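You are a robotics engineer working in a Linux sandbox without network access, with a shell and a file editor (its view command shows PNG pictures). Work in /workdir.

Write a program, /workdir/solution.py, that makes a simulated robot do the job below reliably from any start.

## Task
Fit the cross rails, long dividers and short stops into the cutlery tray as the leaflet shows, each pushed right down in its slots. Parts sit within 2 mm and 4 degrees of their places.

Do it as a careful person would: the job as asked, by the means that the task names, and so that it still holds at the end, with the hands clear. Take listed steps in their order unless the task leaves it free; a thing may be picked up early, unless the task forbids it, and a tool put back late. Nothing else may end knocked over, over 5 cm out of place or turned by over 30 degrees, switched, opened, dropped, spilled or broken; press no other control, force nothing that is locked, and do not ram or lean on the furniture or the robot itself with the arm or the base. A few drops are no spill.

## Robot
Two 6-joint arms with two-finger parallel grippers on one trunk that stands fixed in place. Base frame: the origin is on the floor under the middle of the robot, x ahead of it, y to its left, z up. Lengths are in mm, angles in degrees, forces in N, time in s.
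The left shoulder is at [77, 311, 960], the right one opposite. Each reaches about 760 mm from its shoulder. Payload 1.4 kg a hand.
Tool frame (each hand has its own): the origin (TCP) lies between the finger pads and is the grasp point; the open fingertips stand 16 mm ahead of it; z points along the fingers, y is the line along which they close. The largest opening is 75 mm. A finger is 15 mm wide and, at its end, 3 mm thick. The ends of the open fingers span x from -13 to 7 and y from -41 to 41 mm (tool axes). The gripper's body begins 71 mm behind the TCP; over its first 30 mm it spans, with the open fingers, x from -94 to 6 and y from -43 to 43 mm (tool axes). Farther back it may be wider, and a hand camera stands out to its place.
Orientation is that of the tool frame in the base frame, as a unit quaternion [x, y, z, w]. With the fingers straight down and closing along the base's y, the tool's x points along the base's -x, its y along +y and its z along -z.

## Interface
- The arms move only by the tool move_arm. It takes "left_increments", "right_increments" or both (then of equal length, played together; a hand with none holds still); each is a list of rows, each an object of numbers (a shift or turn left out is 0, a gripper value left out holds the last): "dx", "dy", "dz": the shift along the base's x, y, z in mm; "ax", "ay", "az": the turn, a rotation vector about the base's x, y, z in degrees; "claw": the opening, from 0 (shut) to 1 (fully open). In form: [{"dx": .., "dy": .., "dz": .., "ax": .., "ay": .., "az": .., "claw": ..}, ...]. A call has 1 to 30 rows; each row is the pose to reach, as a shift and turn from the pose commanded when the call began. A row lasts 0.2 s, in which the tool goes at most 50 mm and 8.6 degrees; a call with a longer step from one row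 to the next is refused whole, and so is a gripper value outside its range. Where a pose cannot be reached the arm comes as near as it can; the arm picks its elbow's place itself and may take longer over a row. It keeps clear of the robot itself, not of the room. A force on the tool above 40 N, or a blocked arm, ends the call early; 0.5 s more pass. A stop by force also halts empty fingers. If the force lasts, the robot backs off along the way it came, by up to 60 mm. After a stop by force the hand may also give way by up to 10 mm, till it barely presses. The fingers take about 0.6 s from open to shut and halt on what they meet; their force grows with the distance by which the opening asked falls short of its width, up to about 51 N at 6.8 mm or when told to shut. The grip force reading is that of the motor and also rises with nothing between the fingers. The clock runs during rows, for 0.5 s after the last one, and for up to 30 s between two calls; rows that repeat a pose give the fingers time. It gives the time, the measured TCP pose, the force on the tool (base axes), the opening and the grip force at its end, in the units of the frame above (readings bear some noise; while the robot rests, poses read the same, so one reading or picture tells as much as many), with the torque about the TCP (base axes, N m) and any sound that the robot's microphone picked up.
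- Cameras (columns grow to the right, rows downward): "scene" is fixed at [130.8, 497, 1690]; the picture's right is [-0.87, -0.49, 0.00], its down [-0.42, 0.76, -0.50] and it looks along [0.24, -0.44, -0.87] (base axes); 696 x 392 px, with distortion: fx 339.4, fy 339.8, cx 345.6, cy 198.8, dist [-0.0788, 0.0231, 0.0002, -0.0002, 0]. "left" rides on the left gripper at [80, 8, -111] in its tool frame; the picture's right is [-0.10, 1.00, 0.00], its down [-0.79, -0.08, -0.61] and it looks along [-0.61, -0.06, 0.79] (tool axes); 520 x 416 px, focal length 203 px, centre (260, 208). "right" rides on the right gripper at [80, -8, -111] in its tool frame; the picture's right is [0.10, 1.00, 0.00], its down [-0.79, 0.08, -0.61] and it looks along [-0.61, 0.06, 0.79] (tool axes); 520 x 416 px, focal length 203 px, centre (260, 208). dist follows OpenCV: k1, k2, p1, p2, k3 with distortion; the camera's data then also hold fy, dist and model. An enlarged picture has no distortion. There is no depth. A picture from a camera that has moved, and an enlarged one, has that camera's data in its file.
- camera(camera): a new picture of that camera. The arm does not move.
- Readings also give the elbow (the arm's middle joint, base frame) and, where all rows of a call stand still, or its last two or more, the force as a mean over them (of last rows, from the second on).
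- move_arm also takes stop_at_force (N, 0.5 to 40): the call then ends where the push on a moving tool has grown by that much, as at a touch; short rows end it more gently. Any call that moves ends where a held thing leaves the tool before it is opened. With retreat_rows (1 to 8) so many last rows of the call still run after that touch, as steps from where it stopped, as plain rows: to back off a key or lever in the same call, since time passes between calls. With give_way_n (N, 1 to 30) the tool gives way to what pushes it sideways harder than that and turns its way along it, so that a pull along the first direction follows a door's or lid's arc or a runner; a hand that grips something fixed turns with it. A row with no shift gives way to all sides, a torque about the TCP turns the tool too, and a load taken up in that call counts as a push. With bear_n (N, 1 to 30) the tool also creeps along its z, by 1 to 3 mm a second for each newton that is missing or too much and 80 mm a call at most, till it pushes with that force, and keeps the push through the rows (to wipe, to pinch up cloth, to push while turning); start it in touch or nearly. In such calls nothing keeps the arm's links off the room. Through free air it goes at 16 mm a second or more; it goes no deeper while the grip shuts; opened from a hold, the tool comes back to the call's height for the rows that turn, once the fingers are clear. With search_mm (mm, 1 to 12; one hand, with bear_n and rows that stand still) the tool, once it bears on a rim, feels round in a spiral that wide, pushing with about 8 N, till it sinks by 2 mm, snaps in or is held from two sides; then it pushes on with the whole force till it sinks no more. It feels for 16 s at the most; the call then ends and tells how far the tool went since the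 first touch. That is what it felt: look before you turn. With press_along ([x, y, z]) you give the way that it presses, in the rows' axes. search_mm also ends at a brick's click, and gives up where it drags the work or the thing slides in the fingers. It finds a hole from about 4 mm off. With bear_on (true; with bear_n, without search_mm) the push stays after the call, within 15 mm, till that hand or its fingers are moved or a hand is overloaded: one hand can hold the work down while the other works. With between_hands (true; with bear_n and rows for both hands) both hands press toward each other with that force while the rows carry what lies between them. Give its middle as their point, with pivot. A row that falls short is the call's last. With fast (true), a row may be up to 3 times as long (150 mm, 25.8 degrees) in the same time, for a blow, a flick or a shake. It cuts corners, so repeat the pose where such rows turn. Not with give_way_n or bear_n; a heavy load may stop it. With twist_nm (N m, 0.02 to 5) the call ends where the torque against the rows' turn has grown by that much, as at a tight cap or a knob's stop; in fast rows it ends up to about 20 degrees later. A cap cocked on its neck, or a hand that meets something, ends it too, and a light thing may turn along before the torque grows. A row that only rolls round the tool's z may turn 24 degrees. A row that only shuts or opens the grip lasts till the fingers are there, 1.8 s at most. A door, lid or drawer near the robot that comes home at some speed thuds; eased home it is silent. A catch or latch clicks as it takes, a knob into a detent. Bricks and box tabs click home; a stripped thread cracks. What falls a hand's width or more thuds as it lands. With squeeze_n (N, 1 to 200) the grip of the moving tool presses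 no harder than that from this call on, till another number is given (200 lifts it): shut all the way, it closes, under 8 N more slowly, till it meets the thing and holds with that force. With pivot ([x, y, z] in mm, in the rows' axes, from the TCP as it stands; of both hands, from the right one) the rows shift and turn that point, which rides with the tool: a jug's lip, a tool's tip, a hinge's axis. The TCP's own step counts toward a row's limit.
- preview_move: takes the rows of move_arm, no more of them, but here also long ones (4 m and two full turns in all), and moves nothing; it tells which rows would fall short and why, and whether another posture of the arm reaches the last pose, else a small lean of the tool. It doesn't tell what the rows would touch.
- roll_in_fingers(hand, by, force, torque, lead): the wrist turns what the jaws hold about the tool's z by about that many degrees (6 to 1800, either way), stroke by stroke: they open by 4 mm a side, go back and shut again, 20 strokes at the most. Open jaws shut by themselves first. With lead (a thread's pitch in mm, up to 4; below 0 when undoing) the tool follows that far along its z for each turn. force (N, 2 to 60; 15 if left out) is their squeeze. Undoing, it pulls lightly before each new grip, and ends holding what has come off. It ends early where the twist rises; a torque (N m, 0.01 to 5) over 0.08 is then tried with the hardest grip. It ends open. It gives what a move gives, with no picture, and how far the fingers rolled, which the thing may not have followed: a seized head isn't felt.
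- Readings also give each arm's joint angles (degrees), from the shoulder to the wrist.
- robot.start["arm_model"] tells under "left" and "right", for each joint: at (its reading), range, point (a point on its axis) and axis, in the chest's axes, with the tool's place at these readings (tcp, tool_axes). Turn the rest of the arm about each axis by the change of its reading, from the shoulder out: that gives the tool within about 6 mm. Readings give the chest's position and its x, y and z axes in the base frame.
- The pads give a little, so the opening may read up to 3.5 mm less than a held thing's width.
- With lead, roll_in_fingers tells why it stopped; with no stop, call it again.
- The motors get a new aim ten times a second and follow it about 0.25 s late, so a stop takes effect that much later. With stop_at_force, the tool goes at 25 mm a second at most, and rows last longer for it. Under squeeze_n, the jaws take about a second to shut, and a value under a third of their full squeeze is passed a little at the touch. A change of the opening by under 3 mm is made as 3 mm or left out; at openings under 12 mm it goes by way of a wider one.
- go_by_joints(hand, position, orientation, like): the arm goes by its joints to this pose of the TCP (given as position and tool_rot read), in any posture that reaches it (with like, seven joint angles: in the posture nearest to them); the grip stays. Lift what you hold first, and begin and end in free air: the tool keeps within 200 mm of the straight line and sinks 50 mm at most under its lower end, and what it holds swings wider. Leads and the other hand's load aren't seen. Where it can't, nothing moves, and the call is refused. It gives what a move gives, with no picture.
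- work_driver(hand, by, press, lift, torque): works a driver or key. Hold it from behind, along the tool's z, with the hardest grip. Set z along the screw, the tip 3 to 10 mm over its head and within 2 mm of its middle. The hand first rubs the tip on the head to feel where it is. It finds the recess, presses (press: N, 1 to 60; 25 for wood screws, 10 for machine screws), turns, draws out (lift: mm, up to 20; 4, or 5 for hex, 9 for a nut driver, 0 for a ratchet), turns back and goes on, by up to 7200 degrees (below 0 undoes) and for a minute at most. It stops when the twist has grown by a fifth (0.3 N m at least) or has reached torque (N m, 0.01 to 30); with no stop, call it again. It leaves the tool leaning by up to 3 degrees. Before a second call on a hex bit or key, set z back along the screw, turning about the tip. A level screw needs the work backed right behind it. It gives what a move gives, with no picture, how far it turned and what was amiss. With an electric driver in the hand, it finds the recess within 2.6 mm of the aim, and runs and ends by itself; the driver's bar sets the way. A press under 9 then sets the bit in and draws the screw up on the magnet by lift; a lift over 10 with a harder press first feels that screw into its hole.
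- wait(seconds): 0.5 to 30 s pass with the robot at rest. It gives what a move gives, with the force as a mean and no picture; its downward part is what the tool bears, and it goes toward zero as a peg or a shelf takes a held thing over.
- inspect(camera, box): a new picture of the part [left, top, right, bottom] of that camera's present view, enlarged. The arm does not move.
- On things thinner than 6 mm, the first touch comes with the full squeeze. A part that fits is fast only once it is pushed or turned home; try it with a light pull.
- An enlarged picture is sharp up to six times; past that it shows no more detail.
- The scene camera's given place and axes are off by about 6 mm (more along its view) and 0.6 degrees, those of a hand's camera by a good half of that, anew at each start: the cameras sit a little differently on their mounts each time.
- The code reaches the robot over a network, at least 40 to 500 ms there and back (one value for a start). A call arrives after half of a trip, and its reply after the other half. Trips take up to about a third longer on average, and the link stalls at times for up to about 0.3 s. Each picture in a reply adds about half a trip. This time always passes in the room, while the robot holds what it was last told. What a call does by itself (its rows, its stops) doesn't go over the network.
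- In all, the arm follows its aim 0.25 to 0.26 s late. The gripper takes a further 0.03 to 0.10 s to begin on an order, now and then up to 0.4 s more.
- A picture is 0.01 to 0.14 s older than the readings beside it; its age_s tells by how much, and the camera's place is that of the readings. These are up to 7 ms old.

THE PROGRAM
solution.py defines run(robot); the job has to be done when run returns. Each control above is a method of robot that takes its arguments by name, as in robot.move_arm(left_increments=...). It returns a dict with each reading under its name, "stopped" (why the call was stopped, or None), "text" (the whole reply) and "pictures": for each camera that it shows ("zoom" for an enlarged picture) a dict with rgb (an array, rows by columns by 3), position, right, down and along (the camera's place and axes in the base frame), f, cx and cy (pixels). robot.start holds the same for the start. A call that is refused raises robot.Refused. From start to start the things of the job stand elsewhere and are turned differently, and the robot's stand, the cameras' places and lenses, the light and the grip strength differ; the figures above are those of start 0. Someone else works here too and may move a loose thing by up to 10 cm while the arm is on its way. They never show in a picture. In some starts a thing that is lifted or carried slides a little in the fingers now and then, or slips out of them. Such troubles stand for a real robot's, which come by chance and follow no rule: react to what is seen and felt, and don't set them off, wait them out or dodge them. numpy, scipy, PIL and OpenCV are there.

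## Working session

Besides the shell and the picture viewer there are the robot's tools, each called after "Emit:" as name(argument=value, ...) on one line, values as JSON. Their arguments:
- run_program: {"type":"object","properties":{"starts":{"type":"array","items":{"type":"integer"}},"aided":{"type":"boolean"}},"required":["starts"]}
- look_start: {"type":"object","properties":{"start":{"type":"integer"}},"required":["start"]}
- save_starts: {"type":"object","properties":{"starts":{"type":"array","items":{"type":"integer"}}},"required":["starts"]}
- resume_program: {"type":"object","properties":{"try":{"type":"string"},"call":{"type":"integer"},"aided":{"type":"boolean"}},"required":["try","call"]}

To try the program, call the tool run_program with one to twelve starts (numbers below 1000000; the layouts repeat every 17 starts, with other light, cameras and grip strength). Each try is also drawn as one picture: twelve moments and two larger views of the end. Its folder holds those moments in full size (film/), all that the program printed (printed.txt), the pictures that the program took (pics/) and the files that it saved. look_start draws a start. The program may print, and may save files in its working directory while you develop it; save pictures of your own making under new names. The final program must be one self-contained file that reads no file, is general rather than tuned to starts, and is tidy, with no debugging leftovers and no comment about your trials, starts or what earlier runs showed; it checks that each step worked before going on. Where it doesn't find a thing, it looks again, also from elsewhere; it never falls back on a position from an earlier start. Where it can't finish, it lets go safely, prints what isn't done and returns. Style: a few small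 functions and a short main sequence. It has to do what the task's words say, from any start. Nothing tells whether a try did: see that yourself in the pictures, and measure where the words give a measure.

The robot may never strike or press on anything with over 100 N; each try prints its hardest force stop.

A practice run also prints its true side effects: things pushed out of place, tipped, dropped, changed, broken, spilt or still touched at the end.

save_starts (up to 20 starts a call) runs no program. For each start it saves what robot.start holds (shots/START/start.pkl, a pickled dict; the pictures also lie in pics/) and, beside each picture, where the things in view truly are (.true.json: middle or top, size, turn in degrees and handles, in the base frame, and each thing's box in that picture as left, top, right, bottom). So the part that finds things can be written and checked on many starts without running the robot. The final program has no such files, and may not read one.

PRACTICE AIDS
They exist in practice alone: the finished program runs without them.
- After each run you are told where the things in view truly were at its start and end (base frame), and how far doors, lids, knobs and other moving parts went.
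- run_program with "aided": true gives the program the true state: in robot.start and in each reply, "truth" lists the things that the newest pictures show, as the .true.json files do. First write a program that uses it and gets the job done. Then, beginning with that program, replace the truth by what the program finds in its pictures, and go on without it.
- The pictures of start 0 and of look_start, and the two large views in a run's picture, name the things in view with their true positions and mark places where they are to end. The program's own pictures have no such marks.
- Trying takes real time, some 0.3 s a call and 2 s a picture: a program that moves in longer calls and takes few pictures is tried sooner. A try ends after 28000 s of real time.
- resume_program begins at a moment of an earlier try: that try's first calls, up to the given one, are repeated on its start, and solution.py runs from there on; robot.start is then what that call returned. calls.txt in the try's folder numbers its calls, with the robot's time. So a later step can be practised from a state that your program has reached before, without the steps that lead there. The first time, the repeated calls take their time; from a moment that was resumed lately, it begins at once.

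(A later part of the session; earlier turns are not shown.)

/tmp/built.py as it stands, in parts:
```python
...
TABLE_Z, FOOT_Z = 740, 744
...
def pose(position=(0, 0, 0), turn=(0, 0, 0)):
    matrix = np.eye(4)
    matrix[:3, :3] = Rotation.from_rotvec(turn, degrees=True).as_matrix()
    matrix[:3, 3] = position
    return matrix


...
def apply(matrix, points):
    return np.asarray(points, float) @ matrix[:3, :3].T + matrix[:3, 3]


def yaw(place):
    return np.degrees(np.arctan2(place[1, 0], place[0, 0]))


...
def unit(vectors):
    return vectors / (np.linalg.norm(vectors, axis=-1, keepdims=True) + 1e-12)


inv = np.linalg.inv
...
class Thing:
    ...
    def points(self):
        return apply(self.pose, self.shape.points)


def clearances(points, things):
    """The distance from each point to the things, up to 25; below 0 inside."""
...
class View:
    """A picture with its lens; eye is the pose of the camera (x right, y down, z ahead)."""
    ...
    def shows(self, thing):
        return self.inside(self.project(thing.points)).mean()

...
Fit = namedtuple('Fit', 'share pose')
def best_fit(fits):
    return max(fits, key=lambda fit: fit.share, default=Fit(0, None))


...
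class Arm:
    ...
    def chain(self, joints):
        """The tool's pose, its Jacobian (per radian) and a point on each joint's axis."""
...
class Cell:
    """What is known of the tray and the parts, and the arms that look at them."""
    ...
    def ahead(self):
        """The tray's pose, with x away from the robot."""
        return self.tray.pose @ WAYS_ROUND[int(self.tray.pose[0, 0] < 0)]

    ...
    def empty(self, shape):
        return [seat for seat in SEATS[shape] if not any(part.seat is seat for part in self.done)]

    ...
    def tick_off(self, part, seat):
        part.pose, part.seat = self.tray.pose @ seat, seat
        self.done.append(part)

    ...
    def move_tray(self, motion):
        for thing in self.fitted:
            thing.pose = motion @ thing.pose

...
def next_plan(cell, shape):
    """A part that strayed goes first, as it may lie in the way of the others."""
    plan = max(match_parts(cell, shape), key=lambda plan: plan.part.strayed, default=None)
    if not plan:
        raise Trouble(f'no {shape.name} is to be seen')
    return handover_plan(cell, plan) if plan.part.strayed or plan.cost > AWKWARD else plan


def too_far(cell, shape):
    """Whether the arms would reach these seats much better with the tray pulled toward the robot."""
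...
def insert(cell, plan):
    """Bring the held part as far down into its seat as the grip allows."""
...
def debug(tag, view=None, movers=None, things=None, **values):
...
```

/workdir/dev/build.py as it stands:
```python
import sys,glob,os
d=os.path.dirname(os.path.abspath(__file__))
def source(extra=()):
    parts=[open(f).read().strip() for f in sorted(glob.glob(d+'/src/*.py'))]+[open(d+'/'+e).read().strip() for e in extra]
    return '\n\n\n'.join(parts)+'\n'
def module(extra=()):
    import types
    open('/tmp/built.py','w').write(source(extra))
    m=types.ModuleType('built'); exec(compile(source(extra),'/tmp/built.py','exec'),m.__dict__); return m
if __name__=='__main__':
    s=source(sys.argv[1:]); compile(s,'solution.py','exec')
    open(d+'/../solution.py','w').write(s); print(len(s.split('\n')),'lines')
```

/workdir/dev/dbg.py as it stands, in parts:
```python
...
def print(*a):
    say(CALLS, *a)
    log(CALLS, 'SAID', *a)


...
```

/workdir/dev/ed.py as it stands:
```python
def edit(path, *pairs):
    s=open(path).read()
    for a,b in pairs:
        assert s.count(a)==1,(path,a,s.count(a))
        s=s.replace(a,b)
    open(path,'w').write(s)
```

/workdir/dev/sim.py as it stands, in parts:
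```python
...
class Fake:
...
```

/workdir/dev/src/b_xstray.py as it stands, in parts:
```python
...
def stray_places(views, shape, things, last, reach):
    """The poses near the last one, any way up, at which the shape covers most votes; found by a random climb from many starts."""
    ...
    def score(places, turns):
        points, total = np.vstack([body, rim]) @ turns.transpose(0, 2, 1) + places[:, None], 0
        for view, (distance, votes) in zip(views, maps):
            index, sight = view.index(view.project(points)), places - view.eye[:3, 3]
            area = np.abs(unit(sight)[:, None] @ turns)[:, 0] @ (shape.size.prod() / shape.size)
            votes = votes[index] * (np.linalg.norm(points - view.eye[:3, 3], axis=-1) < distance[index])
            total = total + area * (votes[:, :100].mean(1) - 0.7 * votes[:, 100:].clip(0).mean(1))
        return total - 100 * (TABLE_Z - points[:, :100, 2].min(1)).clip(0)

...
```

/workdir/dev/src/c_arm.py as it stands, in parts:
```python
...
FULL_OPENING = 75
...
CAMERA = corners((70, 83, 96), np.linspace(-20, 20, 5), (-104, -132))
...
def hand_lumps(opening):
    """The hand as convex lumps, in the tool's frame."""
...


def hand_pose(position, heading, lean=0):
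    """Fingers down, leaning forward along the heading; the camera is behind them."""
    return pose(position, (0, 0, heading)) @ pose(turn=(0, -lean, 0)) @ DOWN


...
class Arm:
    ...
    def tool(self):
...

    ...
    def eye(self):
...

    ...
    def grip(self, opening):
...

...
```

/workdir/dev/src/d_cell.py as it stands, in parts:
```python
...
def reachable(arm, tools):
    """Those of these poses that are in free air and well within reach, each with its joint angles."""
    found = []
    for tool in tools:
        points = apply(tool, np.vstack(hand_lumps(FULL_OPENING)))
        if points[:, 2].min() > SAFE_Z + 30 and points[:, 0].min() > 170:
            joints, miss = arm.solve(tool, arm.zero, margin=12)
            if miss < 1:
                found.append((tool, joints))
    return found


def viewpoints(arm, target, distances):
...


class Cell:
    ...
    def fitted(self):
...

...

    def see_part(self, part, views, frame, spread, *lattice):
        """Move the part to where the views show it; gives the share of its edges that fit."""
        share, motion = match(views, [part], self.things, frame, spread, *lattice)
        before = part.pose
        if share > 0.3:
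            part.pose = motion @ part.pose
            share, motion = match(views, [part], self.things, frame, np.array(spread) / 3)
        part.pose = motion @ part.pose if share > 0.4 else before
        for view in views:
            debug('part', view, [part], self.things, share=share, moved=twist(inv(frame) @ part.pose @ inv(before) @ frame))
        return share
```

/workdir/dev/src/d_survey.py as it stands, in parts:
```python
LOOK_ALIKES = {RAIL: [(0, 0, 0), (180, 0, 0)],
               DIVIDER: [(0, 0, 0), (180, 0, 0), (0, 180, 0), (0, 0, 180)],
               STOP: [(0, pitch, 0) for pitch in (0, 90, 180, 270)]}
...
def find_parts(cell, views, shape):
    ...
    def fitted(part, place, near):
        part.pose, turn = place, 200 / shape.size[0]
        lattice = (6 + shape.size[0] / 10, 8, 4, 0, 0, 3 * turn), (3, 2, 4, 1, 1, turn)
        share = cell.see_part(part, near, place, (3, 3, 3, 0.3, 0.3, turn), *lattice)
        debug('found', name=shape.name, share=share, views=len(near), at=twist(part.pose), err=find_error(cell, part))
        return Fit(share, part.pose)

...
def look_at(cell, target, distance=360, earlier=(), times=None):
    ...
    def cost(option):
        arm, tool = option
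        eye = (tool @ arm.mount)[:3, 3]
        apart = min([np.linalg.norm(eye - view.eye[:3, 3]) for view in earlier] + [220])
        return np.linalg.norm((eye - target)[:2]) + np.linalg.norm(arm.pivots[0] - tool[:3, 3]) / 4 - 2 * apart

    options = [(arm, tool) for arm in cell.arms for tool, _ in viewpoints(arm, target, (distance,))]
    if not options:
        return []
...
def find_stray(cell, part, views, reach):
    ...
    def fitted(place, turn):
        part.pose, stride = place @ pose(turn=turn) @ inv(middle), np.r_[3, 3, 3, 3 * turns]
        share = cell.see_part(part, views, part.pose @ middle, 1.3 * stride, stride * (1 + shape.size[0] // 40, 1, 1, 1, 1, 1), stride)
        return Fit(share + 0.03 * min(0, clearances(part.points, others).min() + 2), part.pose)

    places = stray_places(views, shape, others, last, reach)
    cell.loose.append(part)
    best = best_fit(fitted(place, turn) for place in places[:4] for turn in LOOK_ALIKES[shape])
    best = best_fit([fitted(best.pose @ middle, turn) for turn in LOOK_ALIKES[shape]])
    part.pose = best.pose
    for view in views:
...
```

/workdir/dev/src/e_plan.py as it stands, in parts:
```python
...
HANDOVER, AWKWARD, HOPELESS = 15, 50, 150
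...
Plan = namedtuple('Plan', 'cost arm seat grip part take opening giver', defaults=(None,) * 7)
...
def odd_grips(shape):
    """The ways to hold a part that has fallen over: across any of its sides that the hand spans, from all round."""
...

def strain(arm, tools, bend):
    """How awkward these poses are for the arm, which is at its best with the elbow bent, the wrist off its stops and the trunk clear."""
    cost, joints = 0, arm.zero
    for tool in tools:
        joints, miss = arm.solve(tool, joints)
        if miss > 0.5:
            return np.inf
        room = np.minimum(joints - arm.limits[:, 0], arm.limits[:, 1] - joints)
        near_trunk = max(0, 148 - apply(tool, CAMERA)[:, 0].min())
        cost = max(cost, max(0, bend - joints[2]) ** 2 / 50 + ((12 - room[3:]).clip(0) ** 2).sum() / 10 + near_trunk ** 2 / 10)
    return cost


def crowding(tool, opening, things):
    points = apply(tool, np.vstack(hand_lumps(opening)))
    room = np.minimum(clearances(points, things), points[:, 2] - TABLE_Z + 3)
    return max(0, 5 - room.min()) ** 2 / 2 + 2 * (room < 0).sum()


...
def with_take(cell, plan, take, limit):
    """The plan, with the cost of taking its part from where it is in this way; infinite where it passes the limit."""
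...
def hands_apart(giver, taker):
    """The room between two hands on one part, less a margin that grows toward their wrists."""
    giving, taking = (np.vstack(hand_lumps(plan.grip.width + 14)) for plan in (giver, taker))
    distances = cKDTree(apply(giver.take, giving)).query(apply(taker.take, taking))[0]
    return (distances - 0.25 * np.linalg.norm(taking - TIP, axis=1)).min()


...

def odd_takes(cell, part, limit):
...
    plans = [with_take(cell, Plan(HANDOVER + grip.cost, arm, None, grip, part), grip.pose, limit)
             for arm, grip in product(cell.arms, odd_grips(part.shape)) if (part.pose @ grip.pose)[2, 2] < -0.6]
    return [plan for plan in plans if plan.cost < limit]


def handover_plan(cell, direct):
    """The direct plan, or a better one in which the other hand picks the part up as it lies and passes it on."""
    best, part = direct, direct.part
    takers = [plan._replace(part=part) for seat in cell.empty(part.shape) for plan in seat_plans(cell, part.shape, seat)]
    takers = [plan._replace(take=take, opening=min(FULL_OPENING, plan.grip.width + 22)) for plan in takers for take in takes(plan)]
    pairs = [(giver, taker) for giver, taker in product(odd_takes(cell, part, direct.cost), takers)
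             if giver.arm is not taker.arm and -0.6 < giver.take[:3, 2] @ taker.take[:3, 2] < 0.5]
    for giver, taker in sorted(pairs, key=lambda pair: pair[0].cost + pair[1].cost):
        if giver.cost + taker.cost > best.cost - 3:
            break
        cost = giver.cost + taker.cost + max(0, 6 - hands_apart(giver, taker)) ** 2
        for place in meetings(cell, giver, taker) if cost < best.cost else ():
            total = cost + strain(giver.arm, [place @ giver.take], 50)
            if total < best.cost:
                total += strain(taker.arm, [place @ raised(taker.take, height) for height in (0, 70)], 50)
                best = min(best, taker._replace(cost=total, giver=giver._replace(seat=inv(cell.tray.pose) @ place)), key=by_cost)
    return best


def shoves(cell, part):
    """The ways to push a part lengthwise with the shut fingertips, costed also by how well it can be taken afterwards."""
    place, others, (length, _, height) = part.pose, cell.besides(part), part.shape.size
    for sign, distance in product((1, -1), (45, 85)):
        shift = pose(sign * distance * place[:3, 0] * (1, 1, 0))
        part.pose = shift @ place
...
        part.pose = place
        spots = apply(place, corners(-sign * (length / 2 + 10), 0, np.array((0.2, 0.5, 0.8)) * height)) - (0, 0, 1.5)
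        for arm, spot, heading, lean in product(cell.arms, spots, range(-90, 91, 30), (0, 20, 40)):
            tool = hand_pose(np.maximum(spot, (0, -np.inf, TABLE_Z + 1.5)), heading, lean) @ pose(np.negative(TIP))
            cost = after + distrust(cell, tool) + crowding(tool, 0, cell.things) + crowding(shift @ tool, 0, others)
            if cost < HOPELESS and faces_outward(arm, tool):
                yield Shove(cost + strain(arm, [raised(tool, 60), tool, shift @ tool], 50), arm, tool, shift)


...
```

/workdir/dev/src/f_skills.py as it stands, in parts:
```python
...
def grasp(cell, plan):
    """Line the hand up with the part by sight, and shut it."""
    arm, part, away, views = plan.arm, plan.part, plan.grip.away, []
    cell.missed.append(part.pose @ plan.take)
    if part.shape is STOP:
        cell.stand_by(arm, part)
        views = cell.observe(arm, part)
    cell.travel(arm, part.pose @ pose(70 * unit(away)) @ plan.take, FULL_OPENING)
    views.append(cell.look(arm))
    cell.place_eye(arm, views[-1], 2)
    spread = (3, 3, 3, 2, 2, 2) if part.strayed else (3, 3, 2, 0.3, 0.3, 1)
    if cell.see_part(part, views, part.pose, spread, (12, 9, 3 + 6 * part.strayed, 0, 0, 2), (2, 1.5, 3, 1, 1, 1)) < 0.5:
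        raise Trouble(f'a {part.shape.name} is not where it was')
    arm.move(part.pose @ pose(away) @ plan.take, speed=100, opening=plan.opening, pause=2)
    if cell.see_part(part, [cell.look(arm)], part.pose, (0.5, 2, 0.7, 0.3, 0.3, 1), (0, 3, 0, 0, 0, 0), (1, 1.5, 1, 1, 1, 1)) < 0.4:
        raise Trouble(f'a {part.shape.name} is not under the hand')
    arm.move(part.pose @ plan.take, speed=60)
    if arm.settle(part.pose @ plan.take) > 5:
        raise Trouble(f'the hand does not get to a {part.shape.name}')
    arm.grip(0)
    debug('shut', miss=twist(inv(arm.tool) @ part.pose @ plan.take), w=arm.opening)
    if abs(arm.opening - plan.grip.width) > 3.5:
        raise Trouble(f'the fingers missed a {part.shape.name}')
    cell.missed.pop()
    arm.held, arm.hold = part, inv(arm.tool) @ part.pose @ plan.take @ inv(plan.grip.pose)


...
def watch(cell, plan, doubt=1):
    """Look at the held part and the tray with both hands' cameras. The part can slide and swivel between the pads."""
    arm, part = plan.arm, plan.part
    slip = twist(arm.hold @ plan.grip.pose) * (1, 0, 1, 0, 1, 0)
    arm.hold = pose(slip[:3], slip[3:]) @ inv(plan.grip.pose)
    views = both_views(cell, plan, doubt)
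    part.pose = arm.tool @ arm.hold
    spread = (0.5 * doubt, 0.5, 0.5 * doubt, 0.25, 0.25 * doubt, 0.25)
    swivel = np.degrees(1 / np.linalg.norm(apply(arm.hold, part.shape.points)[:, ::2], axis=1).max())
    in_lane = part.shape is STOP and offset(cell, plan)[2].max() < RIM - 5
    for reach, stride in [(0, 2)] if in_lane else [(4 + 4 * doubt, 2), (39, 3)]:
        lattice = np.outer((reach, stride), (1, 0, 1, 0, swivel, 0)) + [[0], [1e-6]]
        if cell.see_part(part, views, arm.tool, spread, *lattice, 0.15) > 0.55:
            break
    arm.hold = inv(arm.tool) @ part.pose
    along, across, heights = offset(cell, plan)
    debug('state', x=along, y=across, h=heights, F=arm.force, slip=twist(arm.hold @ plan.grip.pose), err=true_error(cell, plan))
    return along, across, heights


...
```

```bash
cd /workdir/dev; python3 - <<'EOF'
from ed import edit
edit('src/c_arm.py',
('''def hand_pose(position, heading, lean=0):''','''def hand_points(opening):
    return np.vstack(hand_lumps(opening))


def hand_pose(position, heading, lean=0):'''))
edit('src/d_cell.py',
("apply(tool, np.vstack(hand_lumps(FULL_OPENING)))","apply(tool, hand_points(FULL_OPENING))"),
("points[:, 0].min() > 170","points[:, 0].min() > 160"),
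('''    def see_part(self, part, views, frame, spread, *lattice):''','''    def see_again(self, part, views):
        """As see_part, for a part that lies about as it was last seen. Its notches look alike, so it is sought far lengthwise."""
        spread = (3, 3, 3, 2, 2, 2) if part.strayed else (3, 3, 2, 0.3, 0.3, 1)
        reach = (max(12, part.shape.size[0] / 5), 9, 3 + 6 * part.strayed, 0, 0, 2)
        return self.see_part(part, views, part.pose, spread, reach, (2, 1.5, 3, 1, 1, 1))

    def see_part(self, part, views, frame, spread, *lattice):'''))
edit('src/d_survey.py',
("(6 + shape.size[0] / 10, 8,","(shape.size[0] / 5, 8,"),
('''        eye = (tool @ arm.mount)[:3, 3]
        apart = min([np.linalg.norm(eye - view.eye[:3, 3]) for view in earlier] + [220])
        return np.linalg.norm((eye - target)[:2]) + np.linalg.norm(arm.pivots[0] - tool[:3, 3]) / 4 - 2 * apart

    options = [(arm, tool) for arm in cell.arms for tool, _ in viewpoints(arm, target, (distance,))]
''','''        eye = tool @ arm.mount
        apart = min([np.linalg.norm((eye - view.eye)[:3, 3]) for view in earlier] + [220])
        tray_seen = min(0.5, View(arm.lens, eye).shows(cell.tray))
        return np.linalg.norm(eye[:2, 3] - target[:2]) + np.linalg.norm(arm.pivots[0] - tool[:3, 3]) / 4 - 2 * apart - 800 * tray_seen

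    aims = target, target + 90 * unit(cell.middle - target)
    options = [(arm, tool) for arm, aim in product(cell.arms, aims) for tool, _ in viewpoints(arm, aim, (distance,))]
'''),
('''        return Fit(share + 0.03 * min(0, clearances(part.points, others).min() + 2), part.pose)

    places = stray_places(views, shape, others, last, reach)
    cell.loose.append(part)
    best = best_fit(fitted(place, turn) for place in places[:4] for turn in LOOK_ALIKES[shape])
    best = best_fit([fitted(best.pose @ middle, turn) for turn in LOOK_ALIKES[shape]])
''','''        return Fit(share + 0.03 * min(0, clearances(part.points, others).min() + 2, part.points[:, 2].min() - TABLE_Z + 2), part.pose)

    places = stray_places(views, shape, others, last, reach)
    cell.loose.append(part)
    stayed = Fit(cell.see_again(part, views), part.pose)
    best = best_fit(fitted(place, turn) for place in places[:4] for turn in LOOK_ALIKES[shape])
    best = best_fit([fitted(best.pose @ middle, turn) for turn in LOOK_ALIKES[shape]])
    debug('stayed', share=stayed.share, best=best.share)
    best = stayed if stayed.share > max(0.7, best.share - 0.06) else best
'''))
edit('src/b_xstray.py',
("            total = total + area * (votes[:, :100].mean(1) - 0.7 * votes[:, 100:].clip(0).mean(1))",
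"""            spill = votes[:, 100:].clip(0).mean(1)
            total = total + area * (votes[:, :100].mean(1) - spill * (0.6 + 0.6 * spill))"""))
edit('src/e_plan.py',
('''def strain(arm, tools, bend):''','''def trunk_room(tool):
    """How much nearer the robot lets the hand come to the beam that carries the arms, or to a shoulder."""
    x, y, z = apply(tool, hand_points(FULL_OPENING)).T
    beam = np.hypot((x - 135).clip(0), (z - 825).clip(0))
    shoulder = np.linalg.norm([x - 60, np.abs(y) - 300, (z - 960).clip(0)], axis=0)
    return min(beam.min() - 35, shoulder.min() - 70)


def strain(arm, tools, bend):'''),
('''        near_trunk = max(0, 148 - apply(tool, CAMERA)[:, 0].min())
''','''        near_trunk = max(0, 10 - trunk_room(tool))
'''),
("near_trunk ** 2 / 10","near_trunk ** 2 / 4"),
("apply(tool, np.vstack(hand_lumps(opening)))","apply(tool, hand_points(opening))"),
("(np.vstack(hand_lumps(plan.grip.width + 14)) for","(hand_points(plan.grip.width + 14) for"))
edit('src/f_skills.py',
('''    spread = (3, 3, 3, 2, 2, 2) if part.strayed else (3, 3, 2, 0.3, 0.3, 1)
    if cell.see_part(part, views, part.pose, spread, (12, 9, 3 + 6 * part.strayed, 0, 0, 2), (2, 1.5, 3, 1, 1, 1)) < 0.5:
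''','''    if cell.see_again(part, views) < 0.5:
'''),
("(39, 3)]","(54, 3)]"),
("*lattice, 0.15) > 0.55:","*lattice, 0.15) > 0.5 + doubt / 16:"))
EOF
cat plans.py; cat sim.py | head -80
```

```text
import sys,time; sys.path.insert(0,'/workdir/dev')
import build,sim,numpy as np
V=build.module(['dbg.py'])
for i in map(int,sys.argv[1:]):
    r=sim.Fake(V,i); cell=V.Cell(r)
    cell.tray=[t for t in r.things if t.shape is V.TRAY][0]; cell.loose=[t for t in r.things if t.shape is not V.TRAY]
    print('start',i,cell.tray.pose[:2,3])
    for shape in (V.RAIL,V.DIVIDER,V.STOP):
        t=time.time()
        for p in V.match_parts(cell,shape,[s for k,s in V.SEATS if k is shape]):
            if p.arm is None: print('  none'); continue
            q=[p.arm.solve(x,p.arm.zero)[0][2] for x in (p.part.pose@p.take,cell.tray.pose@p.seat@p.grip.pose)]
            print('  ',shape.name,p.arm.side,'cost %.1f'%p.cost,p.seat[:2,3],p.part.pose[:2,3],'w',p.grip.width,'lean %.0f'%np.degrees(np.arccos(-p.grip.pose[2,2])),'open',p.opening,'elbow',np.round(q))
            cell.loose.remove(p.part); p.part.pose=cell.tray.pose@p.seat; cell.fitted.append(p.part)
"""Kinematic stand-in for the robot, to catch errors offline (pictures are rendered from the model)."""
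import sys,pickle,numpy as np
sys.path.insert(0,'/workdir/dev')
from scipy.spatial.transform import Rotation
import build,draw
class Fake:
    class Refused(Exception): pass
    def __init__(s,V,i):
        s.V=V; s.seated=[]; s.start=pickle.load(open(f'/workdir/shots/{i}/start.pkl','rb'))
        import json
        th={}
        for c in ['scene','left','right']:
            for t in json.load(open(f'/workdir/shots/{i}/pics/000_{c}.true.json'))['things']: th[(t['name'],tuple(t['centre']))]=t
        s.start['truth']=list(th.values())
        s.things=draw.start_things(V,i)
        s.arms={k:V.Arm(s,k) for k in ('left','right')}
        s.state=dict(s.start); s.state['text']=''; s.state['stopped']=None
    def move_arm(s,**kw):
        V=s.V
        for k,a in s.arms.items():
            rows=kw.get(k+'_increments')
            if not rows: continue
            start=a.aim
            for r in rows:
                aim=V.nudged(start,np.array([r.get(n,0) for n in ('dx','dy','dz','ax','ay','az')]))
                a.joints,miss=a.inverse(aim,a.joints,a.limits)
                if 'claw' in r:
                    a.opening=r['claw']*75
                    if a.held and a.opening>12:
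                        t=a.held; a.held=None; a.riders=[]
                        tray=[x for x in s.things if x.shape is V.TRAY][0]
                        if t is tray: t.pose=V.on_table(t.pose)
                        else:
                            c=lambda p: np.linalg.norm(V.gap(t.pose,p)*(0.5,0.5,0.1,1,1,1))
                            p=min((tray.pose@seat@w for seat in V.SEATS[t.shape] for w in V.WAYS_ROUND),key=c)
                            if c(p)<80: t.pose=p; s.seated.append(t)
                    if r['claw']==0:
                        line=V.apply(a.tool,V.corners((0,-2),np.arange(-37,37,0.25),14))
                        for t in s.things:
                            if t in s.seated: continue
                            loc=V.apply(V.inv(t.pose),line)[:,None]
                            ins=((loc>t.shape.boxes[:,0])&(loc<t.shape.boxes[:,1])).all(2).any(1)
                            ys=V.apply(V.inv(a.tool),line[ins])[:,1]
                            if len(ys) and np.abs(ys).min()<4:
                                a.held=t; a.hold=V.inv(a.tool)@t.pose; a.opening=(np.ptp(ys) if np.abs(ys).max()<30 else t.shape.size[1] if t.shape is not V.TRAY else 10)-0.6
                                a.riders=[(x,V.inv(t.pose)@x.pose) for x in s.seated] if t.shape is V.TRAY else []
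            a.aim=aim; a.correct(np.eye(4))
            for x,rel in getattr(a,'riders',[]): x.pose=a.held.pose@rel
            t=a.tool; q=np.zeros(7); q[V.JOINTS]=a.joints
            s.state.update({k+'_position':t[:3,3].tolist(),k+'_tool_rot':Rotation.from_matrix(t[:3,:3]).as_quat().tolist(),k+'_joint angles':q.tolist(),k+'_gripper_width':a.opening})
        return dict(s.state)
    def render(s,side,f,cx,cy):
        V=s.V; a=s.arms[side]; eye=a.eye
        u,v=np.meshgrid(np.arange(0,520,2)+1,np.arange(0,416,2)+1)
        d=np.stack([(u-cx)/f,(v-cy)/f,np.ones(u.shape)],-1).reshape(-1,3)*300
        c=V.cast(eye[:3,3],V.apply(eye,d),s.things)[1].reshape(208,260,3)
        import cv2
        return dict(rgb=cv2.resize(c,(520,416),interpolation=cv2.INTER_LINEAR).astype(np.uint8),f=f,cx=cx,cy=cy)
    def camera(s,camera): return {'pictures':{camera:s.render(camera,203.3,260,208)}}
    def inspect(s,camera,box):
        if camera=='scene': return {'pictures':{'zoom':s.start['pictures']['scene']}}
        k=520/(box[2]-box[0]); return {'pictures':{'zoom':s.render(camera,203.3*k,(260-box[0])*k,(208-box[1])*k)}}
if __name__=='__main__':
    import os; os.makedirs('/tmp/sim',exist_ok=True); os.chdir('/tmp/sim')
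    V=build.module(sys.argv[2:]); V.run(Fake(V,int(sys.argv[1])))
```

```bash
cd /workdir/dev; cat > plans.py <<'EOF'
import sys,time; sys.path.insert(0,'/workdir/dev')
import build,sim,numpy as np
V=build.module(['dbg.py'])
for i in map(int,sys.argv[1:]):
    r=sim.Fake(V,i); cell=V.Cell(r)
    cell.tray=[t for t in r.things if t.shape is V.TRAY][0]; cell.loose=[t for t in r.things if t.shape is not V.TRAY]
    print('start',i,cell.tray.pose[:2,3],round(V.yaw(cell.tray.pose)),end=': ')
    for shape in (V.RAIL,V.DIVIDER,V.STOP):
        if shape is V.STOP and V.too_far(cell,shape): print('PULL',end=' '); cell.move_tray(V.pose(-45*cell.ahead[:3,0]))
        while cell.empty(shape) and any(p.shape is shape for p in cell.loose):
            p=V.next_plan(cell,shape)
            if p.arm is None: print('none'); break
            tool=p.part.pose@p.take
            print('%s%s%.0f%s(t%.0f)'%(shape.name.split()[1][0],p.arm.side[0].upper(),p.cost,'e'*(p.grip.width>20)+'H'*bool(p.giver),min(99,V.trunk_room(tool),V.trunk_room(cell.tray.pose@p.seat@p.grip.pose))),end=' ')
            cell.loose.remove(p.part); cell.tick_off(p.part,p.seat)
    print(flush=True)
EOF
python3 plans.py 0 1 2 3 4 5 6 7 8 > /tmp/a.txt & python3 plans.py 9 10 11 12 13 14 15 16 30 47 > /tmp/b.txt; wait; cat /tmp/a.txt /tmp/b.txt
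```

```text
start 0 [545.  35.] 0: start 9 [ 345. -165.] 0: Traceback (most recent call last):
  File "/workdir/dev/plans.py", line 14, in <module>
    print('%s%s%.0f%s(t%.0f)'%(shape.name.split()[1][0],p.arm.side[0].upper(),p.cost,'e'*(p.grip.width>20)+'H'*bool(p.giver),min(99,V.trunk_room(tool),V.trunk_room(cell.tray.pose@p.seat@p.grip.pose))),end=' ')
                                                                                     ~~~^^~~~~~~~~~~~~~~~~
TypeError: can't multiply sequence by non-int of type 'numpy.bool'
Traceback (most recent call last):
  File "/workdir/dev/plans.py", line 14, in <module>
    print('%s%s%.0f%s(t%.0f)'%(shape.name.split()[1][0],p.arm.side[0].upper(),p.cost,'e'*(p.grip.width>20)+'H'*bool(p.giver),min(99,V.trunk_room(tool),V.trunk_room(cell.tray.pose@p.seat@p.grip.pose))),end=' ')
                                                                                     ~~~^^~~~~~~~~~~~~~~~~
TypeError: can't multiply sequence by non-int of type 'numpy.bool'
```

```bash
cd /workdir/dev; sed -i "s/'e'\*(p.grip.width>20)/'e'*int(p.grip.width>20)/" plans.py
python3 plans.py 0 1 2 3 4 5 6 7 8 > /tmp/a.txt & python3 plans.py 9 10 11 12 13 14 15 16 30 47 > /tmp/b.txt; wait; cat /tmp/a.txt /tmp/b.txt
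```

```text
start 0 [545.  35.] 0: rR3(t99) rR14(t99) dR8(t99) dR5(t99) dR4(t99) PULL sL14e(t99) sL10e(t99) sL14e(t99) sL16e(t99) 
start 1 [ 345. -165.] 0: rR0(t21) rR0(t62) dR0(t58) dR0(t58) dR0(t59) sR0(t35) sR0(t88) sR0(t99) sR0(t99) 
start 2 [445.  35.] 0: rR0(t99) rR2(t99) dR4(t85) dR2(t99) dR1(t99) sL7(t99) sL4(t99) sL11e(t84) sR4(t99) 
start 3 [445.  35.] 0: rR0(t99) rR2(t99) dR4(t85) dR2(t99) dR1(t99) sL7(t99) sL4(t99) sL11e(t84) sR4(t99) 
start 4 [545.  35.] 0: rR3(t99) rR14(t99) dR8(t99) dR5(t99) dR4(t99) PULL sL13e(t99) sL10e(t99) sL14e(t99) sL16e(t99) 
start 5 [445.  35.] 0: rR0(t99) rR2(t99) dR4(t85) dR2(t99) dR1(t99) sL7(t99) sL4(t99) sL11e(t84) sR4(t99) 
start 6 [ 393. -185.] -1: rR0(t62) rR4(t62) dR0(t58) dR0(t58) dR0(t61) sR2(t99) sR0(t35) sR0(t88) sR0(t99) 
start 7 [545.  35.] 0: rR4(t99) rR14(t99) dR8(t99) dR5(t99) dR4(t99) PULL sL14e(t99) sL10e(t99) sL14e(t99) sL16e(t99) 
start 8 [445.  35.] 0: rR0(t99) rR2(t99) dR4(t85) dR2(t99) dR1(t99) sL7(t99) sL4(t99) sL11e(t84) sR4(t99) 
start 9 [ 345. -165.] 0: rR0(t21) rR0(t49) dR0(t58) dR0(t58) dR0(t59) sR0(t35) sR0(t88) sR0(t99) sR0(t99) 
start 10 [445.  35.] 0: rR0(t99) rR2(t99) dR4(t85) dR2(t99) dR1(t99) sL7(t99) sL4(t99) sL11e(t84) sR4(t99) 
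start 11 [445.  35.] 0: rR0(t99) rR2(t99) dR4(t85) dR2(t99) dR1(t99) sL7(t99) sL4(t99) sL11e(t84) sR4(t99) 
start 12 [ 345. -165.] 0: rR0(t21) rR0(t62) dR0(t58) dR0(t58) dR0(t59) sR0(t35) sR0(t88) sR0(t99) sR0(t99) 
start 13 [396. 163.] 45: rR4(t90) rL1(t99) dR4(t44) dR3(t87) dR3(t99) sL0(t34) sL6e(t9) sL0(t66) sL1(t78) 
start 14 [545.  35.] 0: rR4(t99) rR14(t99) dR8(t99) dR5(t99) dR4(t99) PULL sL13e(t99) sL10e(t99) sL14e(t99) sL16e(t99) 
start 15 [445.  35.] 0: rR0(t99) rR2(t99) dR4(t85) dR2(t99) dR1(t99) sL7(t99) sL4(t99) sL11e(t84) sR4(t99) 
start 16 [445.  35.] 0: rR0(t99) rR52(t99) dR4(t85) dR2(t99) dR1(t99) sL7(t99) sL4(t99) sL11e(t84) sR4(t99) 
start 30 [396. 163.] 45: rR4(t90) rL1(t99) dR4(t44) dR3(t87) dR3(t99) sL0(t34) sL6e(t9) sL0(t66) sL1(t78) 
start 47 [396. 163.] 45: rR4(t90) rL1(t99) dR4(t44) dR3(t87) dR3(t99) sL0(t34) sL6e(t9) sL0(t66) sL1(t78) 
```

```bash
cd /workdir/dev; python3 - <<'EOF'
from ed import edit
edit('src/e_plan.py',
('''        blocked = clearances(np.linspace(apply(place, part.shape.points), part.points, 5).reshape(-1, 3), others).min() < -2.5
        after = min([plan.cost for plan in odd_takes(cell, part, HOPELESS)] + [HOPELESS]) + HOPELESS * blocked + distance / 20
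''','''        swept = np.linspace(apply(place, part.shape.points), part.points, 5).reshape(-1, 3)
        free = clearances(swept, others).min() > -2.5 and apply(inv(cell.ahead), part.points)[:, 0].max() < 225
        after = next_plan(cell, part.shape).cost + distance / 20 if free else np.inf
'''),
('''def odd_takes(cell, part, limit):
    """The plans under this cost for picking the part up as it lies."""
    plans = [with_take(cell, Plan(HANDOVER + grip.cost, arm, None, grip, part), grip.pose, limit)
             for arm, grip in product(cell.arms, odd_grips(part.shape)) if (part.pose @ grip.pose)[2, 2] < -0.6]
    return [plan for plan in plans if plan.cost < limit]


''',''),
('''    best, part = direct, direct.part
''','''    best, part = direct, direct.part
    givers = [with_take(cell, Plan(HANDOVER + grip.cost, arm, None, grip, part), grip.pose, direct.cost)
              for arm, grip in product(cell.arms, odd_grips(part.shape)) if (part.pose @ grip.pose)[2, 2] < -0.6]
'''),
('''product(odd_takes(cell, part, direct.cost), takers)
             if giver.arm''','''product(givers, takers)
             if giver.cost < direct.cost and giver.arm'''),
("product((1, -1), (45, 85))","product((1, -1), (45, 80, 115))"))
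EOF
python3 /tmp/t13.py 022_start5:183 022_start9:122
```

```text
022_start5 long divider [ -10. -156.   23. -115.    0.    0.] best 104 left giver 103 w 50 at [70. -3. 25.] open 72 down 38 apart 6 t 2.1
   shove 101 left [80.  2. -0.] [-164. -147.   17.] -90 20
   shove 101 right [80.  2. -0.] [-164. -147.   17.] 90 20
   shove 101 right [80.  2. -0.] [-164. -147.   17.] 90 40
   t 13.8
022_start5 long divider [  70. -156.   23. -115.    0.    0.] best 97 left giver 86 w 50 at [129.  -1.  25.] open 58 down 50 apart 3 t 2.1
022_start9 cross rail [ -25. -112.    5.   90.   -1.   -1.] best 150 None t 1.4
   shove 472 right [115.  -4.   0.] [-139. -128.    3.] -30 0
   shove 496 right [115.  -4.   0.] [-139. -121.    3.] -30 0
   shove 533 right [115.  -4.   0.] [-139. -121.    3.] -90 0
   t 11.7
022_start9 cross rail [  90. -114.    5.   90.   -1.   -1.] best 21 left giver 18 w 22 at [70. -4. 11.] open 44 down 0 apart 10 t 1.3
```

```bash
cd /workdir/dev; python3 - <<'EOF'
from ed import edit
edit('src/e_plan.py',("10 - trunk_room(tool))","10 - trunk_room(arm.chain(joints)[0]))"))
EOF
python3 build.py dbg.py inject.py exp8.py; timeout 570 python3 sim.py 13 dbg.py full.py 2>&1 | tail -5
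```

```text
1814 lines
[257] Trying again: the fingers missed a short stop.
[280] Trying again: the fingers missed a short stop.
[303] Trying again: the fingers missed a short stop.
[345] Trying again: the fingers missed a short stop.
[485] All nine parts are seated.
```

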